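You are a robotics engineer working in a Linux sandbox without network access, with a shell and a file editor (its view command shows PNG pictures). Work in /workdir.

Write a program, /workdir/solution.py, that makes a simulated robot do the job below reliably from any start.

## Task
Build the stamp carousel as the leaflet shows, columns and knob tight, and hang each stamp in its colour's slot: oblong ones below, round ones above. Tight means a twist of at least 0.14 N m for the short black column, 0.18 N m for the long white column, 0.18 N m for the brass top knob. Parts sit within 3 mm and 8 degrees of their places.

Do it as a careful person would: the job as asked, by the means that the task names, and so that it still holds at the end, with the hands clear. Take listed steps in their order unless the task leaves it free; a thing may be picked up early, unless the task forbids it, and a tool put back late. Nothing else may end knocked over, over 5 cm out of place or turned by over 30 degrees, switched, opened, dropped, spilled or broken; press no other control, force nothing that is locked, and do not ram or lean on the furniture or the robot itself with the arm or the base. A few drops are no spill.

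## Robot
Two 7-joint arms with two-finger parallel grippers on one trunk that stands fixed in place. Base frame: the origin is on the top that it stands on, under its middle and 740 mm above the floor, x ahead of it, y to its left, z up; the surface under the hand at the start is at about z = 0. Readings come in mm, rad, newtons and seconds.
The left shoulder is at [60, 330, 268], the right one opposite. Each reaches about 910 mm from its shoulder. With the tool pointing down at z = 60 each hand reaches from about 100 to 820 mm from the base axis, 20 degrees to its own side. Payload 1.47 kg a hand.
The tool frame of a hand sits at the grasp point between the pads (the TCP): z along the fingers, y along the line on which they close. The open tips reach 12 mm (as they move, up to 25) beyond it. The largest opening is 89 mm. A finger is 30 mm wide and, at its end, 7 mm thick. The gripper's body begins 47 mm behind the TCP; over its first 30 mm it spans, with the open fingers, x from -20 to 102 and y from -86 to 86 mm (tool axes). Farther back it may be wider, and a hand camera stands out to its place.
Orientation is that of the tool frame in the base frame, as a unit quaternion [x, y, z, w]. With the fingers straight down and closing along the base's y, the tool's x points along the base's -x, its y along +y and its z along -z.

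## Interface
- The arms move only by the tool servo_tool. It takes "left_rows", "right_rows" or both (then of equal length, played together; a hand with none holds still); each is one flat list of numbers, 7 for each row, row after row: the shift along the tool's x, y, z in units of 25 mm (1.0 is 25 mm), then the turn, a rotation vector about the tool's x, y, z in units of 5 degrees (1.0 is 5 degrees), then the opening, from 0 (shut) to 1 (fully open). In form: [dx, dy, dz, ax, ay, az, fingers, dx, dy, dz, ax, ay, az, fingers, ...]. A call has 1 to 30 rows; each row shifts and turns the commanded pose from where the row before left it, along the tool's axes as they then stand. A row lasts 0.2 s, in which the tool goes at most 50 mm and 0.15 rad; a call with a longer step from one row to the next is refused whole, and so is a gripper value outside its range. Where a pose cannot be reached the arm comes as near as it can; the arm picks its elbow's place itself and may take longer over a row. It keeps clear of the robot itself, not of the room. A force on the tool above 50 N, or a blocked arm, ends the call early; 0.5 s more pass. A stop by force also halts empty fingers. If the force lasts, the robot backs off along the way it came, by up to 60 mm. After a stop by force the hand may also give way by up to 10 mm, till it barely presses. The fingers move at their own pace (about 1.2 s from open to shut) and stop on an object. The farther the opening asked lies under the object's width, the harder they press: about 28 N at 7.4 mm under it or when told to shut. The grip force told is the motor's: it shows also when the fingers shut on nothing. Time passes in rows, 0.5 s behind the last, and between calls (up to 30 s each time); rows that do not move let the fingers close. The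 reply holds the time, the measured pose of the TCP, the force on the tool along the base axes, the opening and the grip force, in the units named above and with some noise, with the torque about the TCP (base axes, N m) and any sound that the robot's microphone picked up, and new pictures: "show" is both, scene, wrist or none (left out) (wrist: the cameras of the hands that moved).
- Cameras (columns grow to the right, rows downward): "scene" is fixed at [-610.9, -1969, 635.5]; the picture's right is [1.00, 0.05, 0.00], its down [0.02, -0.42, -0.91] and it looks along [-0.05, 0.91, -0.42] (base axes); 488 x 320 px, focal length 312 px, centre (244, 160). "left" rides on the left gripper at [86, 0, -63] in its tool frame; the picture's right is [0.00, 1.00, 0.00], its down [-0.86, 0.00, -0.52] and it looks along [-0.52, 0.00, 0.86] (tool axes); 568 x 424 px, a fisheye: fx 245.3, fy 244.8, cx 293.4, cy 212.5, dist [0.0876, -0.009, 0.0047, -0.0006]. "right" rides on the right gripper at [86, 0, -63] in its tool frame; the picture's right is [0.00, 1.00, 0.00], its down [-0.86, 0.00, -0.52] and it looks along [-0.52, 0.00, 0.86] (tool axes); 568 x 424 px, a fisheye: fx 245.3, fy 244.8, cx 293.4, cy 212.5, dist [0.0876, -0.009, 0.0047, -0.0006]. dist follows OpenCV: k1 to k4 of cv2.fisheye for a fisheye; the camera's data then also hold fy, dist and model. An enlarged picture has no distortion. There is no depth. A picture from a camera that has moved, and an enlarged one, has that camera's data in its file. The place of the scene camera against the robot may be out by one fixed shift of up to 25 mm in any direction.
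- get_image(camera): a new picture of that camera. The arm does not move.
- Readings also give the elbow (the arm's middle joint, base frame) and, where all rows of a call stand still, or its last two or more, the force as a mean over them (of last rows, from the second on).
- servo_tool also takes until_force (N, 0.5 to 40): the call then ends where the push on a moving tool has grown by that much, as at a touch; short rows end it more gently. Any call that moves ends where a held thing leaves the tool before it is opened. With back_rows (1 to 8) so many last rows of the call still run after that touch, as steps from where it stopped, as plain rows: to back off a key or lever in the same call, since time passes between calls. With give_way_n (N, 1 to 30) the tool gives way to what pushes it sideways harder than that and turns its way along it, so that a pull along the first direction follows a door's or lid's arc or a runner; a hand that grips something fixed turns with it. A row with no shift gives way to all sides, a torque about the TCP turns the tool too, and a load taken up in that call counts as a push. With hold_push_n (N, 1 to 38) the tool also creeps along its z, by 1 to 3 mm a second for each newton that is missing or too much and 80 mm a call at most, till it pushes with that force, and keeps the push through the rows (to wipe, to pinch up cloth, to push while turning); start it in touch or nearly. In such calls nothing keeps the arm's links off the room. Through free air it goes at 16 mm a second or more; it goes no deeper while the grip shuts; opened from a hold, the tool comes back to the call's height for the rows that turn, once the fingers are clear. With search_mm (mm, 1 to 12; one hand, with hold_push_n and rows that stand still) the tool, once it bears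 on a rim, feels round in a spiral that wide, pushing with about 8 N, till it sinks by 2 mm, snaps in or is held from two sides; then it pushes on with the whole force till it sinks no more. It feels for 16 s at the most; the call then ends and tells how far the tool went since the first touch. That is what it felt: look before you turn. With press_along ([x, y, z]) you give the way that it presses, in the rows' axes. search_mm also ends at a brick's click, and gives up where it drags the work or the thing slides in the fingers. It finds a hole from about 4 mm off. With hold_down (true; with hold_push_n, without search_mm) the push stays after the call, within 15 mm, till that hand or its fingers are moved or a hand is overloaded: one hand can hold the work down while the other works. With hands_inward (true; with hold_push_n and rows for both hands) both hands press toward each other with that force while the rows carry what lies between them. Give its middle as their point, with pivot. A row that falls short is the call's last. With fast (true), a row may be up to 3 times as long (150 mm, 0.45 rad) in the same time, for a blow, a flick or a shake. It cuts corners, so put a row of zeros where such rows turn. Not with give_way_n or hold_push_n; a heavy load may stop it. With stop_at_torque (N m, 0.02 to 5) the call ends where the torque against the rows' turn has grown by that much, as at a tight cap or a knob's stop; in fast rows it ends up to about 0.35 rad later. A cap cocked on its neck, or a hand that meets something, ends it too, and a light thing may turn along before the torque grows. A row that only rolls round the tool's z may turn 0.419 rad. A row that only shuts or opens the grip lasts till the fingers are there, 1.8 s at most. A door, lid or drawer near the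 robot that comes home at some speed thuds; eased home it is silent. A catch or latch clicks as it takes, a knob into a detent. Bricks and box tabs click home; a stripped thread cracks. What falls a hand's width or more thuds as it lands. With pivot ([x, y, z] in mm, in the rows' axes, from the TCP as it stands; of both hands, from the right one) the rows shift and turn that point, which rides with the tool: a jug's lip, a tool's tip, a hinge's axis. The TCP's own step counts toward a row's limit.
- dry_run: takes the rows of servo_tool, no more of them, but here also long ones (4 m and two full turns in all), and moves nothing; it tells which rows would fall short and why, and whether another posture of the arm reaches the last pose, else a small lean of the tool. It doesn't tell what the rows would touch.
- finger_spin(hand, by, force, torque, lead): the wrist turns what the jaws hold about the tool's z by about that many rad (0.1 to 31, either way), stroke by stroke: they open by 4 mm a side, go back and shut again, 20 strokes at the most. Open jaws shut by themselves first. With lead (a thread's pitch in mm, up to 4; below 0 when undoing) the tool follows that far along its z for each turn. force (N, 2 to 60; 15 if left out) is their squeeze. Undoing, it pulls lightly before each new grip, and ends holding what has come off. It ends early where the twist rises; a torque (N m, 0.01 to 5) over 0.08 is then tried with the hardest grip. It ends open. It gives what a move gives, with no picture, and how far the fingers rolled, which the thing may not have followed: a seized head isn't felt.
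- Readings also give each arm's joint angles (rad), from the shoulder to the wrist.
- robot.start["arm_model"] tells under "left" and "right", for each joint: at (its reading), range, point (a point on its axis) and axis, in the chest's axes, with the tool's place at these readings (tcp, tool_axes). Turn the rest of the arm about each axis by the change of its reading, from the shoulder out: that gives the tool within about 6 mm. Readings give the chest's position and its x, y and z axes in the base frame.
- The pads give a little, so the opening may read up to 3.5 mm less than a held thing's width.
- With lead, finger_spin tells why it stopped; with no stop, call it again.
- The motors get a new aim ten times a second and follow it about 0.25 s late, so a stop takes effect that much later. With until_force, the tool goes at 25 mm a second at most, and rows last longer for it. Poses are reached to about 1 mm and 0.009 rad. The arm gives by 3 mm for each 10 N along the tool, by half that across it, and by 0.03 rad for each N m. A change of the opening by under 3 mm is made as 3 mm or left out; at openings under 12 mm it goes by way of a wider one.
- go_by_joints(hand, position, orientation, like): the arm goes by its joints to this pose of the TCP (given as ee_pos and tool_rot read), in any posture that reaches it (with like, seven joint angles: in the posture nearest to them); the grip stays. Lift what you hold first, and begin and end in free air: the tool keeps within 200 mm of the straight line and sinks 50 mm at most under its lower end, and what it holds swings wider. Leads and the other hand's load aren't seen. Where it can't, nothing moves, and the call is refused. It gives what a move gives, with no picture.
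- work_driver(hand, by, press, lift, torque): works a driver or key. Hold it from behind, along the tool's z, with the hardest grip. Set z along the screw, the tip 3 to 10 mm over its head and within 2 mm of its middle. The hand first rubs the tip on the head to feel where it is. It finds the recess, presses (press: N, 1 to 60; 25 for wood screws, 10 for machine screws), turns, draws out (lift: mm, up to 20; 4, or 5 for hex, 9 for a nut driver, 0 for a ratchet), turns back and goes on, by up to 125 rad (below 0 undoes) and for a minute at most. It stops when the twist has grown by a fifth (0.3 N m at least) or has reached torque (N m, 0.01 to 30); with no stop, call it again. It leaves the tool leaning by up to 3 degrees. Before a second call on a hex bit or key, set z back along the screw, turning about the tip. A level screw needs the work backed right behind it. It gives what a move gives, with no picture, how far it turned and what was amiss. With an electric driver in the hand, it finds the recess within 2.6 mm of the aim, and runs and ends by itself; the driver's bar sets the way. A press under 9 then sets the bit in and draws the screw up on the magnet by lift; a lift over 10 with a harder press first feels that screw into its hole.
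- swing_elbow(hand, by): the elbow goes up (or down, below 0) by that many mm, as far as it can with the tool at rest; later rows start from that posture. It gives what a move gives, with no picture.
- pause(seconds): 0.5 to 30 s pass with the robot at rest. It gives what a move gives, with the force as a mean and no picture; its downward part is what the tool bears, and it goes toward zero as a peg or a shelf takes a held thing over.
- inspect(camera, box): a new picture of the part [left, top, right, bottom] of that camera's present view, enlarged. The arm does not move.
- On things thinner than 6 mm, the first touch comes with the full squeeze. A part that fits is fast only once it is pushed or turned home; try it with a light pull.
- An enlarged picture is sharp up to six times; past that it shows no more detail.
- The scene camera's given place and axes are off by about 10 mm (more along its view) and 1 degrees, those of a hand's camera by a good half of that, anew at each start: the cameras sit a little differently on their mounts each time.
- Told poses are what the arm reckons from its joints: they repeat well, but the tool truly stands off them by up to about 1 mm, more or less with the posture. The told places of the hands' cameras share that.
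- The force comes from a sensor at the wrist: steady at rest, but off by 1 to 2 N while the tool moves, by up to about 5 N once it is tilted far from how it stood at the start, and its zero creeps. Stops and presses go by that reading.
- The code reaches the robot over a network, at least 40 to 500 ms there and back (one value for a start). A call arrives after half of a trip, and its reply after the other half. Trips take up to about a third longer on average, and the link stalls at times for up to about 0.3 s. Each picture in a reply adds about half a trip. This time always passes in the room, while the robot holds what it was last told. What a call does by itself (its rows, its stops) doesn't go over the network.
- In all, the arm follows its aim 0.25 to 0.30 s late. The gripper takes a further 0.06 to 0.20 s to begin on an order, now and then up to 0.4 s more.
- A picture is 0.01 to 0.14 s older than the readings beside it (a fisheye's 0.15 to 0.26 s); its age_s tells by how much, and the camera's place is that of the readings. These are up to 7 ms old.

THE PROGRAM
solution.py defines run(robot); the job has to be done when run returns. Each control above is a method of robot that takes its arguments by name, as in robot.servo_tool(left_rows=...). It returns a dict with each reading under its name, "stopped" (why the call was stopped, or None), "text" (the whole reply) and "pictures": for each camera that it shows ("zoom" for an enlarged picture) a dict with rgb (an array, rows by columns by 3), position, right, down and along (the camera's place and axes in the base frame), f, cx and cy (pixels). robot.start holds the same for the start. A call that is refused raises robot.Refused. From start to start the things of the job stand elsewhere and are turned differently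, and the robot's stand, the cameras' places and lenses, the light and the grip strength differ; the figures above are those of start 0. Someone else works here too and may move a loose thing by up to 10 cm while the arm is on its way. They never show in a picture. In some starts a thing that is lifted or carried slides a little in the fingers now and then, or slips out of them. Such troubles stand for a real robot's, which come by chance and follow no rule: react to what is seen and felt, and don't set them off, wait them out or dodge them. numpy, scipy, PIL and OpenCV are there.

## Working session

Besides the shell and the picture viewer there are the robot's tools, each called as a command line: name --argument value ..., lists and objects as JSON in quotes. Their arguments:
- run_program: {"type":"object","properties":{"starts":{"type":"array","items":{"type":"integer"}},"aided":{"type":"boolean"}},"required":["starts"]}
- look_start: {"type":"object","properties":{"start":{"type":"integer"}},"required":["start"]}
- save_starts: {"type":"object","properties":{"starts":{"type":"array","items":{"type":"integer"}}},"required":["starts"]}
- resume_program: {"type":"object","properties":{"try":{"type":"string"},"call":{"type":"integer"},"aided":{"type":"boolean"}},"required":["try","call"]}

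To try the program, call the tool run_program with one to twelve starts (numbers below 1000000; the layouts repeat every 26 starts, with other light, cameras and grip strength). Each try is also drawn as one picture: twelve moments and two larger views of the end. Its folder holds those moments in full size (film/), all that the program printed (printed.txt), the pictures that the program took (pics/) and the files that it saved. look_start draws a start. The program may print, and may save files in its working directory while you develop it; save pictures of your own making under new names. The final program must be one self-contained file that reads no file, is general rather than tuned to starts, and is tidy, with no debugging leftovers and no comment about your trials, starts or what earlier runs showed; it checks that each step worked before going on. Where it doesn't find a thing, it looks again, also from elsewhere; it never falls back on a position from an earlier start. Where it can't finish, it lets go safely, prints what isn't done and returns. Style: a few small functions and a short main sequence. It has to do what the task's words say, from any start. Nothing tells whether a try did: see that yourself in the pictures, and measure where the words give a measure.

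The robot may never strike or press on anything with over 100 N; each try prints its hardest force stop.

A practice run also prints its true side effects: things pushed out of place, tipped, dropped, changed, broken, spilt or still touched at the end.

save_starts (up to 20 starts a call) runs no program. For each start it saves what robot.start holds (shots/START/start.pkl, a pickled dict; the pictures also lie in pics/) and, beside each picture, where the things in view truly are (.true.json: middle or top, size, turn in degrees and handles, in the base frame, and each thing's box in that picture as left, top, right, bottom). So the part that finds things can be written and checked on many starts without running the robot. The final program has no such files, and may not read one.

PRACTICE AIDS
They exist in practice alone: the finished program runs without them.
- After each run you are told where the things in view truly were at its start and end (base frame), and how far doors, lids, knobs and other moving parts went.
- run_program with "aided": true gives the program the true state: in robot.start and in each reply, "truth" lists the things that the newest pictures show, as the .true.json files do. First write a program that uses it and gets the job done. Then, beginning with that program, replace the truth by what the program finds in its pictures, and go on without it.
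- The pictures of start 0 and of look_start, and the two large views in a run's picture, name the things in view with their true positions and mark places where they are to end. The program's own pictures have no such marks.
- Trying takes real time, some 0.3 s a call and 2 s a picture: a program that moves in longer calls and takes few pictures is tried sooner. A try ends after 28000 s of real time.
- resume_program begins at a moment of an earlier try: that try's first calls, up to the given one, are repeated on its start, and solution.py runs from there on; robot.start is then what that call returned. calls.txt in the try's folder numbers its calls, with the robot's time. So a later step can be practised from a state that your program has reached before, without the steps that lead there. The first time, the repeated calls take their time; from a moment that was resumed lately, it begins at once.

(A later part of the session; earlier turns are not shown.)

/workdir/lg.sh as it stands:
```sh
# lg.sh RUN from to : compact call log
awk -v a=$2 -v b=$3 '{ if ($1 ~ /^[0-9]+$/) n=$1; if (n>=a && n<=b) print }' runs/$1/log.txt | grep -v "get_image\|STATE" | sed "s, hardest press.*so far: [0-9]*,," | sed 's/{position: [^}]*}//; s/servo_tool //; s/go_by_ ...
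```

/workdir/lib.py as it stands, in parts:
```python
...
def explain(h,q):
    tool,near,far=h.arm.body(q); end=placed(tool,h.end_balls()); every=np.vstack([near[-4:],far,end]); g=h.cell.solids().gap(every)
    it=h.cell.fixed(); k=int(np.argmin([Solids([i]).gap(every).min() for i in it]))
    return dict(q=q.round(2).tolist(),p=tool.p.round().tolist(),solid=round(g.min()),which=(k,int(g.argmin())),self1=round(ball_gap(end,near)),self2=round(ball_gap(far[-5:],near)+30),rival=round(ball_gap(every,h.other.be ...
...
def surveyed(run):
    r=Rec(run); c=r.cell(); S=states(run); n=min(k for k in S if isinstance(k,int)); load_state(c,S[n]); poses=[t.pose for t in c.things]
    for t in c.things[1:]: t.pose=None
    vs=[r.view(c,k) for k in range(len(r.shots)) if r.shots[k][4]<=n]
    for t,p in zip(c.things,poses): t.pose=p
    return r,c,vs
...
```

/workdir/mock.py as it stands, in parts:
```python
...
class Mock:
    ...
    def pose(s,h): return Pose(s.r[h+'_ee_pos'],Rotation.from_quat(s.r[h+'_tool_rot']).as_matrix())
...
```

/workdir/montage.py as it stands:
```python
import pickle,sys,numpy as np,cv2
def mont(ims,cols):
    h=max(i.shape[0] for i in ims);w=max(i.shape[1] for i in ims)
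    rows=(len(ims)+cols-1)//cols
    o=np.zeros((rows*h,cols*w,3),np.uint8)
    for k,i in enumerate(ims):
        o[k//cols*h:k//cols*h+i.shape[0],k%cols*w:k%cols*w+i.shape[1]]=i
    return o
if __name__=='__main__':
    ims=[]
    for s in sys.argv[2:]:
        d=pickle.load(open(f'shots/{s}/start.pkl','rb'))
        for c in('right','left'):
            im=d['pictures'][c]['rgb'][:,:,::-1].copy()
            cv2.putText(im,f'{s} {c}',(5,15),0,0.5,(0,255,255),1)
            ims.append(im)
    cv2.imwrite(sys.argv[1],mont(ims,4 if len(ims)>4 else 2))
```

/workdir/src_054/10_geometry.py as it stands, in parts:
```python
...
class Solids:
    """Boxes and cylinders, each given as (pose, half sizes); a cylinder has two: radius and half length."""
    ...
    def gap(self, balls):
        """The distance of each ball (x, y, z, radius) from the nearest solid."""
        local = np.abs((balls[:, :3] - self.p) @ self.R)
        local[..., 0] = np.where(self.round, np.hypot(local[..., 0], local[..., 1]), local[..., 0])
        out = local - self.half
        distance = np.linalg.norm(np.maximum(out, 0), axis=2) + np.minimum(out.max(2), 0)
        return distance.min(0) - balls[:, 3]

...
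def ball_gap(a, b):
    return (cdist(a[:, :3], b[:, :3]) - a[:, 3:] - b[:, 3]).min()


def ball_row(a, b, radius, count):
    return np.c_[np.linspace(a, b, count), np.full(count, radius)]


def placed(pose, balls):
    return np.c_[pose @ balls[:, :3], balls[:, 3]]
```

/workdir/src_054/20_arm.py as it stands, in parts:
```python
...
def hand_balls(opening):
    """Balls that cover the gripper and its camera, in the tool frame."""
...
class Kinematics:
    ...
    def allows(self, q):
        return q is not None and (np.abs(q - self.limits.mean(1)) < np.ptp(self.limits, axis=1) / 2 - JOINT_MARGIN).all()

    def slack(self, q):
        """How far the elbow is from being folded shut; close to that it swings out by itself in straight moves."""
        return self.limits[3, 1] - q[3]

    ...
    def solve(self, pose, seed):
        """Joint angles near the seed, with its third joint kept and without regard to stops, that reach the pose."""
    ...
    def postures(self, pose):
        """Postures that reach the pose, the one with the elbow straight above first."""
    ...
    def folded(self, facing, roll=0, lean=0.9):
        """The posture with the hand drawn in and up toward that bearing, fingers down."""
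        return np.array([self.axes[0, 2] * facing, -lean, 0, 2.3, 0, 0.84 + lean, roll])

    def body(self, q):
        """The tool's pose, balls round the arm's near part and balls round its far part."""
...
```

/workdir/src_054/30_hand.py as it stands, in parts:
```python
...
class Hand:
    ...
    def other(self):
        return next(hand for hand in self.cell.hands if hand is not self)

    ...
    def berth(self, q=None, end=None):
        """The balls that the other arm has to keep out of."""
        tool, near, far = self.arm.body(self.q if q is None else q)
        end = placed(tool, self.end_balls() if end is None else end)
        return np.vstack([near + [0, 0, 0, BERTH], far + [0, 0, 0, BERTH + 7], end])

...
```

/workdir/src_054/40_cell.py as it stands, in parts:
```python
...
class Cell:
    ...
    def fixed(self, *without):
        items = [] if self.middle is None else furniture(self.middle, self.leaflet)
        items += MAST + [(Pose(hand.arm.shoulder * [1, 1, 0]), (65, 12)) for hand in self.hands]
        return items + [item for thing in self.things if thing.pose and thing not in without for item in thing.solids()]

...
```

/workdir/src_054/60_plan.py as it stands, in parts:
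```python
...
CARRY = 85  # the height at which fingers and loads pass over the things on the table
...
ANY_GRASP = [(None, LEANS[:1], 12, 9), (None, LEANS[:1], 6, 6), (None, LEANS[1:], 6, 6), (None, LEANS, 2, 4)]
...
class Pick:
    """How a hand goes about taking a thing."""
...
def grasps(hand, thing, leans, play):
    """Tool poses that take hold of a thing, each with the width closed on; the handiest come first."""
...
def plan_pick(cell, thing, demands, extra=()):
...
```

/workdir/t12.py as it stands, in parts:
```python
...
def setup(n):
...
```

```bash
cd /workdir && cat > t90.py <<'E'
from lib import *
import sys
r,c,vs=surveyed(sys.argv[1])
base=c.base; print(base.pose.p, [h.arm.shoulder for h in c.hands], [h.rest.round(2) for h in c.hands])
for d in ANY_GRASP:
    p=plan_pick(c,base,[d]); print(d, p and (p.hand.name,p.posture.round(2)))
h=c.hands[0]
solids=Solids(c.fixed(base,False))
for h in c.hands:
  for tool,w in list(grasps(h,base,(0,),9))[:24:3]:
    pick=Pick(h,base,tool,w,6); way=[pick.tool(1),pick.tool(.5),tool,tool+CARRY*Z]
    print(h.name,round(np.degrees(tool.yaw)),[round(solids.gap(placed(p,hand_balls(44))).min()) for p in way],[ (explain(h,q)['solid'],explain(h,q)['self1'],explain(h,q)['self2'],round(h.arm.slack(q),2)) for q in h.arm.postures(tool)])
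E
python3 t90.py 054_start265; cat mock.py | head -80; cat t12.py
```

```text
[168.7 161.    0. ] [array([ 60. , 329.9, 268. ]), array([  60. , -330.1,  268. ])] [array([-0.6, -0.9,  0. ,  2.3,  0. ,  1.7,  0. ]), array([ 0.5, -0.9,  0. ,  2.3,  0. ,  1.7,  0. ])]
(None, (0,), 12, 9) None
(None, (0,), 6, 6) None
(None, (0.26, -0.26, 0.47, -0.47, 0.62, -0.62), 6, 6) ('left', array([ 2.3, -1.1, -1. ,  2.9, -1. ,  1.6,  2.9]))
(None, (0, 0.26, -0.26, 0.47, -0.47, 0.62, -0.62), 2, 4) ('left', array([ 1.9, -1.4, -1. ,  3. , -1. ,  1.5,  0.8]))
left -57 [84, 66, 31, 90] []
left -87 [84, 66, 31, 90] [(18, 85, 30, np.float64(0.04)), (18, 85, 64, np.float64(0.04))]
left -12 [91, 66, 31, 98] []
left -132 [85, 66, 31, 91] [(18, 52, 30, np.float64(0.04)), (18, 52, 64, np.float64(0.04))]
left 33 [89, 66, 31, 94] [(18, 48, 64, np.float64(0.04))]
left -177 [93, 63, 31, 98] [(18, 63, 30, np.float64(0.04))]
left 78 [83, 66, 31, 90] [(18, 64, 64, np.float64(0.04))]
left 138 [87, 66, 31, 92] [(18, 34, 30, np.float64(0.04)), (18, 34, 64, np.float64(0.04))]
right 78 [83, 66, 31, 90] [(18, 378, 316, np.float64(1.05)), (18, 375, 300, np.float64(1.06)), (18, 378, 325, np.float64(1.06)), (18, 346, 290, np.float64(1.1)), (-22, 378, 325, np.float64(1.1))]
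right 48 [86, 66, 31, 91] [(18, 381, 316, np.float64(1.05)), (18, 371, 300, np.float64(1.06)), (18, 381, 325, np.float64(1.06)), (18, 348, 290, np.float64(1.1)), (-22, 381, 325, np.float64(1.1))]
right 123 [84, 66, 31, 90] [(17, 374, 316, np.float64(1.05)), (18, 367, 300, np.float64(1.06)), (18, 374, 325, np.float64(1.06)), (18, 345, 290, np.float64(1.1)), (-22, 374, 325, np.float64(1.1))]
right 3 [93, 66, 31, 98] [(18, 352, 316, np.float64(1.05)), (18, 352, 300, np.float64(1.06)), (18, 352, 325, np.float64(1.06)), (18, 342, 290, np.float64(1.1)), (-22, 352, 325, np.float64(1.1))]
right 168 [91, 64, 31, 98] [(18, 349, 316, np.float64(1.05)), (18, 349, 300, np.float64(1.06)), (18, 349, 325, np.float64(1.06)), (18, 337, 290, np.float64(1.1)), (-22, 349, 325, np.float64(1.1))]
right -42 [87, 66, 31, 92] [(18, 360, 316, np.float64(1.05)), (18, 360, 300, np.float64(1.06)), (18, 360, 325, np.float64(1.06)), (18, 343, 290, np.float64(1.1)), (-22, 360, 325, np.float64(1.1))]
right -147 [89, 66, 31, 94] [(17, 355, 316, np.float64(1.05)), (18, 355, 300, np.float64(1.06)), (18, 355, 325, np.float64(1.06)), (18, 332, 290, np.float64(1.1)), (-22, 355, 325, np.float64(1.1))]
right -87 [84, 66, 31, 90] [(18, 331, 316, np.float64(1.05)), (18, 332, 325, np.float64(1.06)), (18, 318, 290, np.float64(1.1)), (-22, 332, 325, np.float64(1.1))]
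from lib import *
class Mock:
    """kinematics only"""
    class Refused(Exception): pass
    def __init__(s,n):
        s.start=pickle.load(open(f'/workdir/shots/{n}/start.pkl','rb')); s.r=dict(s.start); s.moves=0
        s.arm={h:Kinematics(s.start['arm_model'][h],np.array(s.start['chest position'])) for h in('left','right')}
    def pose(s,h): return Pose(s.r[h+'_ee_pos'],Rotation.from_quat(s.r[h+'_tool_rot']).as_matrix())
    def put(s,h,pose,q):
        s.r=dict(s.r); s.r.update({h+'_ee_pos':pose.p,h+'_tool_rot':Rotation.from_matrix(pose.R).as_quat(),h+'_joint angles':q,'stopped':None,'text':''})
    def go_by_joints(s,hand,position,orientation,like):
        s.r['t']+=1.3+np.abs(np.array(like)-s.r[hand+'_joint angles']).max()*.9; s.moves+=1
        s.put(hand,Pose(position,Rotation.from_quat(orientation).as_matrix()),np.array(like)); return s.r
    def pause(s,seconds): s.r['t']+=seconds; return s.r
    def servo_tool(s,**k):
        for h in('left','right'):
            if h+'_rows' in k:
                p=s.pose(h); q=np.array(s.r[h+'_joint angles'])
                for row in np.reshape(k[h+'_rows'],(-1,7)):
                    p=p.nudged(row[:3]*25,np.radians(row[3:6]*5)); q2=s.arm[h].solve(p,q); s.r['t']+=.2
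                    for d in (.15,-.15,.3,-.3):
                        if q2 is None: q2=s.arm[h].solve(p,q+[-d,0,d,0,0,0,0])
                    if q2 is None: s.short=getattr(s,'short',0)+1; os.environ.get('V') and print('mock: row out of reach',h,p.p,q.round(2))
                    else: q=q2
                s.put(h,p,q); s.r[h+'_grip_width']=row[6]*88.8; s.r['t']+=.7
        return s.r
# planner mock over layouts:  t12.py [layouts...]   env SEED, V
from mock import *
import sys,lib
BASES={0:(320,168),1:(317,112),2:(320,111),3:(317,110),4:(322,115),5:(167,160),6:(320,15),7:(320,18),8:(317,10),9:(322,110),10:(318,108),11:(275,160),12:(322,12),13:(320,-92),14:(320,10),15:(323,9),16:(322,8),17:(322,108),18:(318,164),19:(322,70),20:(320,113),21:(272,160),22:(278,56),23:(322,113),24:(320,-95),25:(320,116)}
G=lib.__dict__; Hand.look=lambda s:None; V=os.environ.get('V'); SEED=int(os.environ.get('SEED',0))
for f in('review','check_target','check_hold','check_carousel','find_carousel','check_all'): G[f]=lambda *a:None
def fitted(cell,hand,tool):
    for s in way_in(hand.load)[1:]+[0]: hand.slide(tool+s)
    w=hand.width; hand.load.tight=True; hand.give_up_load(); hand.grip(w+10)
G['hang']=G['screw_on']=G['slip_on']=fitted
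def foc(cell,views,t): t.seated=True; return True
G['lose']=lambda t:None; G['find_on_carousel']=foc; G['missing']=lambda *a:False
def close_on(s,thing,pose,width,excess=3,f=Hand.close_on):
    s.cell.robot.held[s.name]=width; f(s,thing,pose,width)
Hand.close_on=close_on
def servo(s,f=Mock.servo_tool,**k):
    r=f(s,**k)
    for h in('left','right'):
        if h+'_rows' in k and k[h+'_rows'][-1]==0: r[h+"_grip_width"]=s.held.get(h,32)
    return r
Mock.servo_tool=servo
LOG=[]
def logged(name,text):
    f=G[name]
    def g(*a): LOG.append(text(*a)); V and print(LOG[-1]); return f(*a)
    G[name]=g
short=lambda t:''.join(w[:2] for w in t.name.split()[:2])
def desc(c,p):
    lean=np.degrees(np.arccos(min(1,-p.tool().axis[2]))); play=(p.opening-p.width)/2
    return f"{p.hand.name[0].upper()}{short(p.thing)}"+(f'/l{lean:.0f}' if lean>2 else '')+(f'/p{play:.0f}' if play<8 else '')
logged('take',desc); logged('set_down',lambda c,h:'DOWN'); logged('hand_over',lambda c,h,*a:'>')
G['print']=lambda *a,**k:(LOG.append('!'+a[0][14:50]) if a and str(a[0]).startswith('Try') else __builtins__.print(*a,**k))
def found(n):
    f=sorted(glob.glob(f'/workdir/found/{n}.pkl')); return pickle.load(open(f[0],'rb')) if f else {}
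def setup(n):
    rng=np.random.default_rng(100*SEED+n); m=Mock(n); m.held={}; c=Cell(m); T=truth(n); F=found(n)
    for hand in c.hands:
        foot = hand.arm.shoulder * [1, 1, 0]
        b=bearing(hand.pose.p - foot); hand.slide(Pose(foot + 290 * heading(max(b,0) if hand.side>0 else b) + 360 * Z, hand.pose.R))
    A=pickle.load(open(f'/workdir/found/all{n}.pkl','rb')) if os.path.exists(f'/workdir/found/all{n}.pkl') else ({},np.array([*BASES[n%26],0.]),np.array([*BASES[n%26],0.])+[219,-20,0])
    c.middle=A[1]; c.base.pose=Pose(c.middle)
    for h in c.hands: choose_rest(c,h)
    c.leaflet=A[2]
    for t in c.things[1:]:
        t.label=2
        if t.name in A[0]: t.pose=Pose(*A[0][t.name])
        elif t.name in T and 'column' not in t.name and 'knob' not in t.name:
            t.pose=upright([*T[t.name]['centre'][:2],0],np.radians(T[t.name]['yaw']-(90 if 'oblong' in t.name else 0)))
        elif t.name in F: t.pose=Pose(*F[t.name])
    def scatter(t,draw):
        while True:
            t.pose=None; p=draw(); b=placed(p,t.kind.balls)
            if Solids(c.fixed()[1:]+[(c.base.pose,(100,50))]).gap(b).min()>22 and min(apart(p.p,h.arm.shoulder) for h in c.hands)>105 and p.p[0]>c.middle[0]-300: t.pose=p; return
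    for t in c.lost(): scatter(t,lambda:upright(c.middle+[rng.uniform(-230,220),rng.uniform(-50,330) if 'stamp' not in t.name else rng.uniform(-400,0),0],rng.uniform(0,7))@t.kind.rests[0])
    if SEED>=10:
        for k in rng.choice(np.arange(1,20),3,replace=False):
            t=c.things[k]; p0=t.pose.p*[1,1,0]; scatter(t,lambda:upright(p0+[*rng.uniform(-70,70,2),0],rng.uniform(0,7))@t.kind.rests[rng.integers(len(t.kind.rests))])
    return m,c
if __name__=='__main__':
  for n in map(int,sys.argv[1:] or range(26)):
    m,c=setup(n); LOG.clear(); t0=time.time()
    attempt(c,make_room); c.shaken=False; build(c); attempt(c,leave)
    o=[x for k,x in enumerate(LOG) if '/' in x or x[0]=='!' or x=='DOWN' or LOG[k+1:k+2]==['DOWN']]
    o=[x for k,x in enumerate(o) if x not in o[max(0,k-2):k] or x=='DOWN'][:14]
    print(n,'OK' if all(t.seated for t in c.things) else 'FAIL '+next(t.name for t in c.things if not t.seated),getattr(m,'short',''),m.moves,round(m.r['t']),'%.0fs'%(time.time()-t0),' '.join(o),flush=True)
```

```bash
cd /workdir && cat > t90.py <<'E'
from lib import *
import sys
r,c,vs=surveyed(sys.argv[1])
base=c.base
solids=Solids(c.fixed(base,False)); items=c.fixed(base,False)
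h=c.hands[1]; rival=h.other.berth(h.other.rest); end=hand_balls(44)
for tool,w in list(grasps(h,base,(0,),9))[:24:4]:
    pick=Pick(h,base,tool,w,6); way=[pick.tool(1),pick.tool(.5),tool,tool+CARRY*Z]
    for q in list(h.arm.postures(way[0]))[:3]:
        o=[]
        for p in way:
            q=h.arm.solve(p,q)
            t,near,far=h.arm.body(q); links=np.vstack([near[-4:],far]); e=placed(t,end)
            g=solids.gap(links); k=int(np.argmin([Solids([i]).gap(links).min() for i in items]))
            o.append((round(g.min()),k,int(g.argmin()),round(ball_gap(np.vstack([links,e]),rival)),bool(h.arm.allows(q))))
        print(round(np.degrees(tool.yaw)),q.round(1),o)
print(len(items),[(k,i[0].p.round(),i[1]) for k,i in enumerate(items[:9])])
E
python3 t90.py 054_start265
```

```text
78 [ 1.4  0.2  0.   2.1 -0.   0.8  0. ] [(99, 5, 11, 4, True), (98, 5, 11, 8, True), (97, 5, 11, 8, True), (99, 5, 11, 2, True)]
78 [ 0.9  0.3  0.5  2.1 -0.2  0.9  0.1] [(111, 3, 3, 4, True), (124, 3, 3, 8, True), (134, 5, 11, 8, True), (107, 3, 3, 2, True)]
78 [ 1.8  0.3 -0.5  2.1  0.2  0.9 -0.1] [(76, 5, 11, 4, True), (67, 5, 10, 8, True), (56, 5, 10, 8, True), (79, 5, 11, 2, True)]
108 [ 1.4  0.2  0.   2.1 -0.   0.8 -0.5] [(99, 5, 11, 0, True), (98, 5, 11, 8, True), (97, 5, 11, 8, True), (99, 5, 11, -13, True)]
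108 [ 0.9  0.3  0.5  2.1 -0.2  0.9 -0.4] [(111, 3, 3, 0, True), (124, 3, 3, 8, True), (134, 5, 11, 8, True), (107, 3, 3, -13, True)]
108 [ 1.8  0.3 -0.5  2.1  0.2  0.9 -0.6] [(76, 5, 11, 0, True), (67, 5, 10, 8, True), (56, 5, 10, 8, True), (79, 5, 11, -13, True)]
138 [ 1.4  0.2  0.   2.1 -0.   0.8 -1. ] [(99, 5, 11, 1, True), (98, 5, 11, 8, True), (97, 5, 11, 8, True), (99, 5, 11, -11, True)]
138 [ 0.9  0.3  0.5  2.1 -0.2  0.9 -0.9] [(111, 3, 3, 1, True), (124, 3, 3, 8, True), (134, 5, 11, 8, True), (107, 3, 3, -11, True)]
138 [ 1.8  0.3 -0.5  2.1  0.2  0.9 -1.2] [(76, 5, 11, 1, True), (67, 5, 10, 8, True), (56, 5, 10, 8, True), (79, 5, 11, -11, True)]
168 [ 1.4  0.2  0.   2.1 -0.   0.8 -1.6] [(99, 5, 11, 3, True), (98, 5, 11, 8, True), (97, 5, 11, 8, True), (99, 5, 11, 2, True)]
168 [ 0.9  0.3  0.5  2.1 -0.2  0.9 -1.4] [(111, 3, 3, 3, True), (124, 3, 3, 8, True), (134, 5, 11, 8, True), (107, 3, 3, 2, True)]
168 [ 1.8  0.3 -0.5  2.1  0.2  0.9 -1.7] [(76, 5, 11, 3, True), (67, 5, 10, 8, True), (57, 5, 10, 8, True), (79, 5, 11, 2, True)]
-162 [ 1.4  0.2  0.   2.1 -0.   0.8 -2.1] [(99, 5, 11, -1, True), (98, 5, 11, 8, True), (98, 5, 11, 8, True), (99, 5, 11, -2, True)]
-162 [ 0.9  0.3  0.5  2.1 -0.2  0.9 -2. ] [(111, 3, 3, -1, True), (124, 3, 3, 8, True), (134, 5, 11, 8, True), (107, 3, 3, -3, True)]
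-162 [ 1.8  0.3 -0.5  2.1  0.2  0.9 -2.2] [(76, 5, 11, -1, True), (67, 5, 10, 8, True), (57, 5, 10, 8, True), (79, 5, 11, -3, True)]
-132 [ 1.4  0.2  0.   2.1 -0.   0.8 -2.6] [(99, 5, 11, -1, True), (98, 5, 11, 8, True), (98, 5, 11, 8, True), (99, 5, 11, -2, True)]
-132 [ 0.9  0.3  0.5  2.1 -0.2  0.9 -2.5] [(111, 3, 3, -1, True), (124, 3, 3, 8, True), (134, 5, 11, 8, True), (107, 3, 3, -2, True)]
-132 [ 1.8  0.3 -0.5  2.1  0.2  0.9 -2.7] [(76, 5, 11, -1, True), (67, 5, 10, 8, True), (57, 5, 10, 8, True), (79, 5, 11, -2, True)]
61 [(0, array([ 169.,  161., -515.]), (2000, 2000, 500)), (1, array([1097.,  161.,    0.]), (500, 2000, 2000)), (2, array([ 169., 1246.,    0.]), (2000, 500, 2000)), (3, array([ 659., -926.,    0.]), (500, 500, 2000)), (4, array([470., 141., 121.]), (40, 213, 142)), (5, array([-45.,   0., 400.]), (30, 400)), (6, array([ 0.,  0., 30.]), (52, 32)), (7, array([ 60., 330.,   0.]), (65, 12)), (8, array([  60., -330.,    0.]), (65, 12))]
```

```bash
cd /workdir && cat > t91.py <<'E'
from t12 import *
for n in (5,11,21,22,0,13,6):
    m,c=setup(n)
    zone=ball_row(c.middle+100*Z,c.middle+520*Z,0,9)
    for h in c.hands[:1]:
        print(n,h.name,c.middle[:2].round(),'rest %.1f'%(-h.rest[0]*h.side))
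        for lean in (.9,.6):
            o=[]
            for a in np.linspace(-0.5,1.0,16):
                q=h.arm.folded(h.side*a,lean=lean); t,near,far=h.arm.body(q)
                o.append('%.1f:%d/%d'%(a,min(99,h.gap(q,c.solids(),hand_balls(60),h.other.berth())),ball_gap(np.vstack([near[-4:],far,placed(t,hand_balls(60))]),zone)))
            print('   ',lean,*o)
E
python3 t91.py
```

```text
5 left [169. 160.] rest 0.6
    0.9 -0.5:99/34 -0.4:99/52 -0.3:99/72 -0.2:99/91 -0.1:99/111 0.0:99/130 0.1:99/149 0.2:99/144 0.3:99/135 0.4:99/125 0.5:99/116 0.6:99/107 0.7:89/98 0.8:68/89 0.9:49/81 1.0:33/73
    0.6 -0.5:99/75 -0.4:99/93 -0.3:99/104 -0.2:99/113 -0.1:99/122 0.0:99/131 0.1:99/136 0.2:99/128 0.3:99/121 0.4:99/113 0.5:99/106 0.6:99/98 0.7:99/92 0.8:99/86 0.9:85/80 1.0:63/76
11 left [270. 161.] rest 0.6
    0.9 -0.5:99/28 -0.4:99/39 -0.3:99/48 -0.2:99/59 -0.1:99/75 0.0:99/94 0.1:99/114 0.2:99/135 0.3:99/156 0.4:99/177 0.5:99/198 0.6:99/199 0.7:89/189 0.8:68/180 0.9:49/171 1.0:33/162
    0.6 -0.5:99/9 -0.4:99/33 -0.3:99/54 -0.2:99/77 -0.1:99/102 0.0:99/129 0.1:99/153 0.2:99/174 0.3:99/186 0.4:99/196 0.5:99/194 0.6:99/186 0.7:99/179 0.8:99/171 0.9:86/165 1.0:63/158
21 left [269. 161.] rest 0.6
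    0.9 -0.5:99/28 -0.4:99/39 -0.3:99/48 -0.2:99/59 -0.1:99/75 0.0:99/94 0.1:99/114 0.2:99/135 0.3:99/156 0.4:99/177 0.5:99/198 0.6:99/198 0.7:89/189 0.8:68/179 0.9:49/170 1.0:33/162
    0.6 -0.5:99/10 -0.4:99/33 -0.3:99/54 -0.2:99/77 -0.1:99/103 0.0:99/129 0.1:99/153 0.2:99/174 0.3:99/186 0.4:99/196 0.5:99/193 0.6:99/186 0.7:99/178 0.8:99/171 0.9:86/164 1.0:63/158
22 left [269.  61.] rest 0.6
    0.9 -0.5:73/112 -0.4:87/127 -0.3:99/139 -0.2:99/155 -0.1:99/173 0.0:99/193 0.1:99/213 0.2:99/234 0.3:99/255 0.4:99/263 0.5:99/254 0.6:99/245 0.7:89/236 0.8:68/228 0.9:49/220 1.0:33/213
    0.6 -0.5:99/61 -0.4:99/91 -0.3:99/121 -0.2:99/152 -0.1:99/183 0.0:99/213 0.1:99/243 0.2:99/264 0.3:99/260 0.4:99/253 0.5:95/246 0.6:70/239 0.7:39/232 0.8:11/226 0.9:-13/221 1.0:-36/217
0 left [318. 161.] rest 0.6
    0.9 -0.5:99/9 -0.4:99/33 -0.3:99/61 -0.2:99/86 -0.1:99/94 0.0:99/107 0.1:99/123 0.2:99/142 0.3:99/162 0.4:99/183 0.5:99/204 0.6:99/225 0.7:89/236 0.8:68/226 0.9:49/217 1.0:33/208
    0.6 -0.5:99/-30 -0.4:99/-11 -0.3:99/16 -0.2:99/43 -0.1:99/73 0.0:99/103 0.1:99/133 0.2:99/162 0.3:99/192 0.4:99/220 0.5:99/232 0.6:99/232 0.7:99/224 0.8:99/217 0.9:86/210 1.0:63/203
13 left [318. -89.] rest 0.1
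    0.9 -0.5:-77/255 -0.4:-63/281 -0.3:-47/296 -0.2:-30/311 -0.1:-12/328 0.0:6/346 0.1:26/366 0.2:23/387 0.3:12/408 0.4:2/401 0.5:-6/392 0.6:-23/384 0.7:-45/376 0.8:-66/368 0.9:-85/362 1.0:-102/356
    0.6 -0.5:-41/206 -0.4:-33/229 -0.3:-25/256 -0.2:-15/285 -0.1:-4/315 0.0:6/345 0.1:19/376 0.2:3/407 0.3:-16/401 0.4:-36/394 0.5:-54/388 0.6:-79/381 0.7:-110/376 0.8:-138/371 0.9:-163/367 1.0:-186/363
6 left [317.  11.] rest 0.6
    0.9 -0.5:23/155 -0.4:37/181 -0.3:52/201 -0.2:69/214 -0.1:87/230 0.0:99/248 0.1:99/267 0.2:99/287 0.3:99/308 0.4:99/329 0.5:93/322 0.6:77/313 0.7:54/305 0.8:33/296 0.9:14/289 1.0:-1/282
    0.6 -0.5:59/107 -0.4:66/129 -0.3:74/156 -0.2:84/185 -0.1:95/216 0.0:99/246 0.1:99/277 0.2:99/308 0.3:83/329 0.4:63/322 0.5:45/314 0.6:20/308 0.7:-9/301 0.8:-38/295 0.9:-63/290 1.0:-85/286
```

```bash
cd /workdir && W=150 sh lg.sh 054_start271 690 770 | grep -v "# fit settle\|^# search\| go \|^[0-9]* [0-9.]* [LR] " | head -50; grep -n "blue oblong" runs/054_start271/log.txt | head -12 | cut -c1-150; W=170 sh lg.sh 054_start271 78 100 | grep -v "# fit settle\|^# search"
```

```text
# fit check_target black round stamp q0.88 d[0.4 0.1 0. ] w[0. 0. 0.] at[ 360.8 -263.1    0. ]
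# == seat black round stamp right
# fit check_hold black round stamp q0.74 d[-0.1 -0.1  5.3] w[ 0.2 -0.1  0. ] at[190.7 113.5 176.6]
# fit check_carousel small disc q0.64 d[-0.9 -0.4  0. ] w[ 0.   0.  -0.9] at[266.2 156.5 176. ]
# == check_seat black round stamp
# fit find_on_carousel black round stamp q0.61 d[ 0.8 -0.3 -0.2] w[ 0.  0. -0.] at[224.  133.4 135.8]
# == check_all 
# == find_carousel 
# fit find_carousel large disc q0.54 d[-0.2  0.9  0. ] w[ 0.   0.  -0.1] at[267.  157.6  86. ]
# fit find_carousel small disc q0.64 d[ 0.2 -0.9  0. ] w[ 0.  0. -0.] at[267.2 156.8 176. ]
# fit check_all red oblong stamp q0.61 d[-0.3 -0.7  0. ] w[ 0.  0. -0.] at[264.7  83.7  46. ]
# fit check_all orange oblong stamp q0.80 d[ 0.  -0.2 -0. ] w[ 0.  0. -0.] at[317.7 103.4  46. ]
# fit check_all yellow oblong stamp q0.63 d[ 0.7  0.3 -0. ] w[ 0.  0. -0.] at[341.3 155.2  46. ]
# fit check_all green oblong stamp q0.83 d[ 0.9  1.  -0. ] w[0. 0. 0.] at[320.3 208.8  46. ]
# fit check_all teal oblong stamp q0.65 d[ 1.8  0.7 -0. ] w[0. 0. 0.] at[268.4 232.   46. ]
# fit check_all blue oblong stamp q0.95 d[ 2.9 -0.9 -0.1] w[0. 0. 0.] at[215.1 212.7  45.9]
# fit check_all purple oblong stamp q0.71 d[1.9 0.1 0. ] w[0. 0. 0.] at[191.8 158.5  46. ]
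# fit check_all black oblong stamp q0.82 d[ 0.5 -0.7 -0.1] w[0. 0. 0.] at[213.1 106.3  45.9]
# fit check_all red round stamp q0.91 d[ 0.7 -0.3 -0.8] w[0. 0. 0.] at[266.3 107.6 135.2]
# fit check_all white round stamp q0.51 d[ 0.6  0.8 -0.6] w[ 0.  0. -0.] at[309.8 132.4 135.4]
# fit check_all green round stamp q0.88 d[ 0.3  0.7 -0.7] w[0. 0. 0.] at[309.3 181.3 135.3]
# fit check_all yellow round stamp q0.89 d[ 0.6  0.2 -0.8] w[0. 0. 0.] at[267.6 205.9 135.2]
# fit check_all blue round stamp q0.91 d[ 0.8  0.  -0.7] w[0. 0. 0.] at[224.8 181.9 135.3]
# fit check_all black round stamp q0.89 d[ 0.8 -0.9 -0.9] w[ 0.  0. -0.] at[223.7 133.3 135.1]
# == find_label blue oblong stamp
# !! Trying again:no hand gets at the blue oblong stamp.
# == back_off 
# == locate blue oblong stamp
# fit find_on_carousel blue oblong stamp q0.94 d[-0.7 -1.2 -0.5] w[0. 0. 0.] at[215.9 212.4  45.5]
# == check_all 
# == find_carousel 
# fit find_carousel large disc q0.55 d[-0.3  0.8  0. ] w[0. 0. 0.] at[266.8 157.7  86. ]
# fit find_carousel small disc q0.64 d[ 0.3 -0.8  0. ] w[ 0.   0.  -0.4] at[267.1 156.9 176. ]
# fit check_all red oblong stamp q0.59 d[-0.4 -0.7  0. ] w[ 0.  0. -0.] at[264.7  83.8  46. ]
# fit check_all orange oblong stamp q0.81 d[ 0.1  0.  -0. ] w[ 0.  0. -0.] at[317.9 103.6  46. ]
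# fit check_all yellow oblong stamp q0.62 d[0.8 0.4 0. ] w[ 0.  0. -0.] at[341.4 155.5  46. ]
# fit check_all green oblong stamp q0.80 d[ 0.4  1.2 -0. ] w[0. 0. 0.] at[319.8 208.7  46. ]
# fit check_all teal oblong stamp q0.68 d[ 1.9  0.6 -0. ] w[ 0.  0. -0.] at[268.3 232.2  46. ]
# fit check_all blue oblong stamp q0.95 d[ 2.6 -0.8 -0.1] w[ 0.  0. -0.] at[215.2 212.5  45.9]
# fit check_all purple oblong stamp q0.72 d[ 2.   0.3 -0. ] w[0. 0. 0.] at[191.6 158.4  46. ]
# fit check_all black oblong stamp q0.83 d[ 0.5 -0.9 -0. ] w[0. 0. 0.] at[213.  106.4  46. ]
# fit check_all red round stamp q0.89 d[ 0.7 -0.4 -0.8] w[ 0.  0. -0.] at[266.3 107.7 135.2]
# fit check_all white round stamp q0.52 d[ 0.6  0.7 -0.6] w[ 0.  0. -0.] at[309.8 132.5 135.4]
# fit check_all green round stamp q0.89 d[ 0.4  0.6 -0.6] w[0. 0. 0.] at[309.4 181.4 135.4]
# fit check_all yellow round stamp q0.90 d[ 0.6 -0.  -0.7] w[ 0.  0. -0.] at[267.6 206.  135.3]
# fit check_all blue round stamp q0.91 d[ 0.7 -0.1 -0.8] w[0. 0. 0.] at[224.8 182.  135.2]
# fit check_all black round stamp q0.89 d[ 0.7 -1.  -0.7] w[0. 0. 0.] at[223.8 133.5 135.3]
# !! Trying again:no hand gets at the blue oblong stamp.
# == back_off 
# == locate blue oblong stamp
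48:# search blue oblong stamp [144.3 140.    0. ] ax[0. 0. 1.] yaw 169 lab 7.2 0.71* 0.34 0.10
160:# == take blue oblong stamp right at [144.3 140.    0. ] open 40 hold axis [0.0, 0.0, -1.0] d -15
166:# fit check_target blue oblong stamp q0.84 d[-1.8 -0.   0. ] w[ 0.   0.  -0.7] at[142.5 140.    0. ]
170:# fit check_target blue oblong stamp q0.81 d[-0.2 -0.1  0. ] w[ 0.  0. -1.] at[142.3 140.    0. ]
174:# == set_down blue oblong stamp right
178:# fit check_hold blue oblong stamp q0.77 d[ 0.  -0.3  0. ] w[ 0.   0.  -0.2] at[217.9 -37.4  85. ]
454:# == take blue oblong stamp left at [218.4 -37.9   0. ] open 34 hold axis [0.45, 0.0, -0.89] d 90
461:# fit check_target blue oblong stamp q0.89 d[-1.7 -2.   0. ] w[-0.  -0.   0.1] at[216.7 -39.9   0. ]
465:# fit check_target blue oblong stamp q0.88 d[-0.1 -0.1  0. ] w[-0.  -0.   0.9] at[216.6 -40.   -0. ]
469:# == seat blue oblong stamp left
473:# fit check_hold blue oblong stamp q0.88 d[ 0.  -0.8  0. ] w[-0.7  0.   1.4] at[192.  235.9  91. ]
482:# == check_seat blue oblong stamp
78 163.1 L {n:2,d:[-0.0,-0.0,-60.0],o:48} p[409.3,42.5,212.1] F[0.4,-0.3,0.1] w47.6
79 165.6 go L  p[227.1,445.1,379.4] F[0.8,-0.8,0.2] w47.6 dq0.02 j[-0.58,-0.9,-0.01,2.3,-0.01,1.74,0.01]
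# == seat short black column right
80 168.4 go R  p[267.3,162.1,136.5] F[-0.6,0.1,0.4] w25.7 dq0.02 j[1.19,0.31,-0.02,1.92,0.0,0.92,0.0]
# fit check_hold short black column q0.63 d[ 0.  -0.2  0. ] w[-0. -0.  0.] at[268.1 162.1  74.1]
# fit check_carousel base q0.61 d[ 0.  -0.1  0. ] w[0. 0. 0.] at[268.5 162.    0. ]
83 171.5 R {n:1,d:[-0.0,0.2,-0.0],o:0} p[267.4,161.8,136.8] F[-0.3,0.1,0.3] w25.7
84 173.8 R {uf:3,n:2,d:[-0.1,0.0,36.0],o:0} p[267.6,161.6,100.6] F[-0.2,0.0,0.2] w25.7
85 176.0 R {uf:3,n:10,d:[-0.0,0.0,15.0],o:0} p[267.8,161.8,93.4] F[-0.6,-0.3,0.1] w25.7 TOUCH8
86 178.1 R {n:6,d:[-0.0,-0.0,0.2],o:0,w:[-0.0,-0.0,34.0]} p[267.8,161.6,93.4] F[-0.6,0.0,0.0] w25.7
87 180.7 R {uf:3,n:9,d:[0.0,0.0,-8.0],o:0} p[267.7,161.5,101.3] F[-0.8,0.1,-0.3] w25.7
88 183.1 R {uf:3,n:10,d:[-0.0,-0.0,15.0],o:0} p[267.8,161.9,93.4] F[-0.6,-0.1,0.5] w25.7 TOUCH8
89 200.7 R {hold_push_n:10,search_mm:5,,n:3,o:0} p[266.0,156.6,89.8] F[-0.8,-4.1,10.3] w25.7 the right tool went since the first touch:[-1.3, -4.9, -0.4]
90 202.8 R {n:6,d:[-0.0,0.0,0.2],o:0,w:[-0.0,-0.0,34.0]} p[265.6,157.6,89.6] F[-2.3,-2.0,9.9] w25.7
91 204.9 R {uf:3,n:9,d:[0.1,-0.1,-8.0],o:0} p[265.6,157.4,89.6] F[0.4,3.9,0.1] w25.7 TOUCH7
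92 270.4 finger_spin R {by:31,force:15,torque:0.35,lead:1.25} p[268.1,157.6,86.7] F[-0.4,-0.2,0.3] w38.8 j[1.7,0.45,-0.57,1.96,0.33,0.82,3.06] fingers rolled:17.802 strok
93 324.1 finger_spin R {by:31,force:15,torque:0.35,lead:1.25} p[266.7,157.4,84.9] F[-0.4,0.1,0.0] w38.8 j[1.2,0.38,-0.04,1.98,0.02,0.78,0.71] fingers rolled:6.702 strokes
94 325.6 R {n:1,o:0} p[266.7,157.4,84.9] F[-0.5,-0.1,0.5] w26.0
95 327.0 R {n:3,o:0,w:[0.0,0.0,2.0]} p[266.7,157.4,84.9] F[-0.4,-0.2,0.1] w26.0
96 328.2 R {n:1,o:39} p[266.7,157.4,84.9] F[-0.2,-0.1,0.0] w38.8
# == check_seat short black column
99 331.4 R {n:3,d:[-0.0,-0.0,-78.0],o:39} p[267.1,156.9,162.6] F[-0.2,0.3,-0.1] w38.8
# fit find_on_carousel short black column q0.67 d[ 1.2 -3.1  0.6] w[ 0.3 -0.3 -0. ] at[269.8 159.1  24.6]
# !! Trying again:the short black column does not seem to sit right.
# == back_off 
100 332.7 R {n:2,d:[-0.0,0.0,-40.0],o:39} p[267.2,157.0,203.0] F[-0.2,-0.1,-0.3] w38.8
# == find_carousel 
```

```bash
cd /workdir && W=170 sh lg.sh 054_start263 664 730 | grep -v "# fit settle" | cut -c1-170 | head -90
```

```text
664 1473.4 R {n:1,o:40} p[263.0,-370.5,379.5] F[-1.1,0.1,0.4] w39.9
665 1475.7 go R  p[505.6,-133.9,109.9] F[-1.0,0.1,0.8] w39.9 dq0.02 j[0.4,0.22,0.02,2.14,-0.0,0.79,0.78]
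# fit check_target white round stamp q0.57 d[ 0.3 -0.9  0. ] w[0. 0. 0.] at[ 502.2 -135.3    0. ]
668 1478.1 R {n:1,d:[0.6,0.7,0.0],o:40} p[505.8,-135.8,109.7] F[-1.0,0.0,0.8] w39.9
669 1480.5 R {uf:3,n:2,d:[0.0,0.0,41.0],o:40} p[505.6,-135.3,69.4] F[-1.2,0.1,0.9] w39.9
# fit check_target white round stamp q0.49 d[0.2 0.1 0. ] w[0. 0. 0.] at[ 502.5 -135.3    0. ]
672 1483.5 R {n:1,o:0} p[505.6,-135.5,68.5] F[-1.4,-0.1,0.8] w21.9
673 1485.0 R {n:4,d:[0.0,0.0,-85.0],o:0} p[505.1,-135.7,154.0] F[-1.1,-0.2,0.3] w21.9
# == seat white round stamp right
674 1486.8 go R  p[392.0,64.9,250.5] F[-1.0,-0.1,0.5] w0.0 dq0.02 j[0.86,0.14,0.02,1.81,-0.01,1.19,1.2] stopped (right hand):the held thing left the tool; the commanded p
# !! Trying again:the white round stamp slipped out of the fingers.
# == back_off 
675 1488.2 R {n:1,o:14} p[392.4,64.5,250.2] F[-1.1,0.0,0.6] w14.1
676 1489.3 R {n:2,d:[0.0,-0.0,-40.0],o:14} p[392.1,64.2,290.4] F[-1.3,0.3,0.3] w14.1
# == locate white round stamp
677 1491.8 go R  p[263.6,-370.7,379.0] F[-1.2,0.1,0.7] w14.1 dq0.01 j[-0.2,-0.89,0.0,2.3,0.0,1.73,0.0]
678 1495.5 go L  p[389.3,64.4,311.7] F[0.8,-0.7,-0.2] w30.9 dq0.06 j[0.62,-0.19,0.06,2.0,0.0,1.33,-2.37]
681 1499.8 go L  p[389.7,64.9,312.0] F[1.2,-0.8,0.0] w30.9 dq0.04 j[0.64,-0.19,0.04,2.0,0.0,1.33,-0.79]
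684 1504.1 go L  p[389.6,64.8,311.8] F[0.8,-0.7,0.1] w30.9 dq0.02 j[0.66,-0.19,0.02,2.01,0.0,1.32,0.78]
687 1508.2 go L  p[389.3,64.6,312.1] F[0.8,-0.8,0.1] w30.9 dq0.01 j[0.68,-0.19,-0.0,2.0,-0.0,1.33,2.36]
# fit find_on_carousel white round stamp q0.15 d[-0.3 -0.6  0.1] w[ 0.  0. -0.] at[388.9  64.3 136.1]
# search white round stamp [471.6  25.2  13.5] ax[ 0.9 -0.5 -0. ] yaw -30 lab 0.0 0.60* 0.60 0.60 0.59 0.59 0.59 0.59 0.54 0.51 0.42 0.26 0.23 0.23 0.23 0.23 0.22 0.22 0.
# == take white round stamp left at [471.6  25.2  13.5] open 39 hold axis [-0.98, -0.0, -0.21] d 0
690 1517.3 L {n:1,o:39} p[389.3,64.5,312.0] F[0.9,-0.9,0.1] w38.7
691 1524.2 go L  p[501.2,7.8,106.0] F[1.0,0.0,0.1] w38.7 dq0.03 j[0.22,0.65,0.53,1.54,-0.28,1.3,-2.86]
# fit check_target white round stamp q0.77 d[ 0.2 -1.1  0. ] w[-0.   0.  -0.4] at[472.   24.5  13.5]
694 1526.6 L {n:1,d:[-0.7,-0.7,-0.2],o:39} p[501.7,7.3,106.1] F[1.1,-0.9,-0.6] w38.7
695 1530.5 L {uf:3,n:3,d:[0.0,-0.0,79.6],o:39} p[485.0,17.3,29.7] F[1.1,-0.8,-0.2] w38.7
# fit check_target white round stamp q0.66 d[-0.1 -0.3  0. ] w[-0.   0.  -0.5] at[472.   24.6  13.5]
698 1533.6 L {n:1,o:0} p[484.7,17.5,29.5] F[1.3,-0.9,-0.1] w26.7
699 1535.2 L {n:4,d:[21.9,-0.0,-82.1],o:0} p[483.9,17.7,113.8] F[1.2,-0.6,-0.7] w26.7
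# == set_down white round stamp left
700 1539.6 go L  p[426.0,-202.8,115.5] F[0.9,-0.7,0.0] w26.7 dq0.01 j[0.98,0.54,-0.01,1.72,0.01,0.62,-0.0]
# fit check_hold white round stamp q0.44 d[0.  0.3 0. ] w[0. 0. 0.] at[ 434.2 -214.7   99.4]
703 1544.5 L {uf:3,n:3,d:[-16.3,-0.1,60.8],o:0} p[425.9,-202.2,52.4] F[0.7,-0.9,0.2] w26.7
704 1548.2 L {uf:3,n:15,d:[-7.3,-0.0,27.0],o:0} p[426.1,-202.9,28.6] F[0.7,-1.1,0.9] w26.4 TOUCH15
705 1549.5 L {n:1,o:40} p[426.1,-202.9,28.5] F[0.7,-0.9,0.6] w39.9
706 1551.0 L {n:3,d:[0.0,-0.0,-85.0],o:40} p[413.7,-183.7,110.8] F[0.8,-0.7,0.6] w39.9
# == take white round stamp right at [ 434.2 -214.3   14.2] open 45 hold axis [-1.0, -0.0, 0.05] d 180
707 1553.9 go L  p[501.0,249.1,308.2] F[0.4,-0.7,0.2] w39.9 dq0.00 j[0.18,-0.21,-0.0,2.07,0.0,1.15,-0.0]
708 1556.5 go L  p[229.3,445.4,379.5] F[0.5,-0.5,0.2] w39.9 dq0.02 j[-0.58,-0.9,-0.01,2.3,-0.0,1.74,0.01]
709 1558.0 R {n:1,o:45} p[263.5,-370.8,378.9] F[-0.7,-0.1,0.6] w44.7
710 1560.4 go R  p[432.5,-205.4,109.5] F[-0.7,-0.1,0.5] w44.7 dq0.04 j[0.28,-0.06,0.04,2.48,0.0,0.72,1.29]
# fit check_target white round stamp q0.71 d[-1.1 -0.1  0. ] w[-0.   0.   0.3] at[ 433.3 -214.2   14.2]
713 1562.8 R {n:1,d:[-0.6,0.8,0.0],o:45} p[431.0,-206.2,109.6] F[-0.8,-0.1,0.4] w44.7
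714 1566.9 R {uf:3,n:3,d:[-0.0,0.0,83.5],o:45} p[430.8,-205.9,26.6] F[-0.9,0.0,0.4] w44.7
# fit check_target white round stamp q0.56 d[ 1.1 -2.2  0. ] w[-0.   0.   0.5] at[ 434.8 -216.1   14.2]
717 1569.3 R {n:1,d:[2.6,-0.1,-0.0],o:45} p[432.4,-207.7,26.3] F[-1.1,-0.1,0.6] w44.7
718 1570.8 R {n:1,o:0} p[432.3,-207.6,26.2] F[-0.9,-0.2,0.6] w26.4
719 1572.4 R {n:4,d:[0.0,0.0,-85.0],o:0} p[432.4,-208.3,112.0] F[-0.9,-0.2,0.2] w26.4
# == hand_over white round stamp right
720 1574.6 go R  p[413.4,-99.6,169.9] F[-2.1,1.1,0.1] w26.4 dq0.06 j[0.33,-0.15,-0.06,2.54,1.12,0.88,1.02]
# fit check_hold white round stamp q0.33 d[0.  0.1 0. ] w[ 0.  0. -0.] at[410.  -98.3 153.9]
723 1578.5 L {n:1,o:42} p[228.0,444.7,379.6] F[1.1,-0.4,0.1] w43.2
724 1580.8 go L  p[410.0,5.8,253.2] F[1.9,-0.2,0.3] w43.2 dq0.01 j[0.51,-0.21,0.0,2.39,1.05,0.82,-0.18]
725 1584.5 L {uf:4,n:3,d:[-0.0,0.0,75.0],o:42} p[410.0,-48.4,201.2] F[2.3,-0.4,0.3] w43.2
726 1586.0 L {n:1,o:0} p[409.9,-48.0,200.9] F[2.1,0.0,0.2] w21.6
727 1587.3 R {n:1,o:48} p[413.4,-99.8,170.7] F[-2.1,1.3,0.4] w48.0
728 1588.5 R {n:2,d:[-0.0,0.0,-60.0],o:48} p[412.5,-143.5,211.4] F[-2.3,1.1,0.2] w48.0
729 1590.7 go R  p[263.2,-370.7,379.4] F[-0.9,-0.1,0.6] w48.0 dq0.01 j[-0.2,-0.89,0.0,2.3,0.0,1.73,0.0]
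# == seat white round stamp left
730 1593.0 go L  p[389.4,63.9,249.5] F[0.8,-0.5,-0.2] w21.6 dq0.06 j[0.62,-0.17,0.05,2.16,0.0,1.14,0.35]
```

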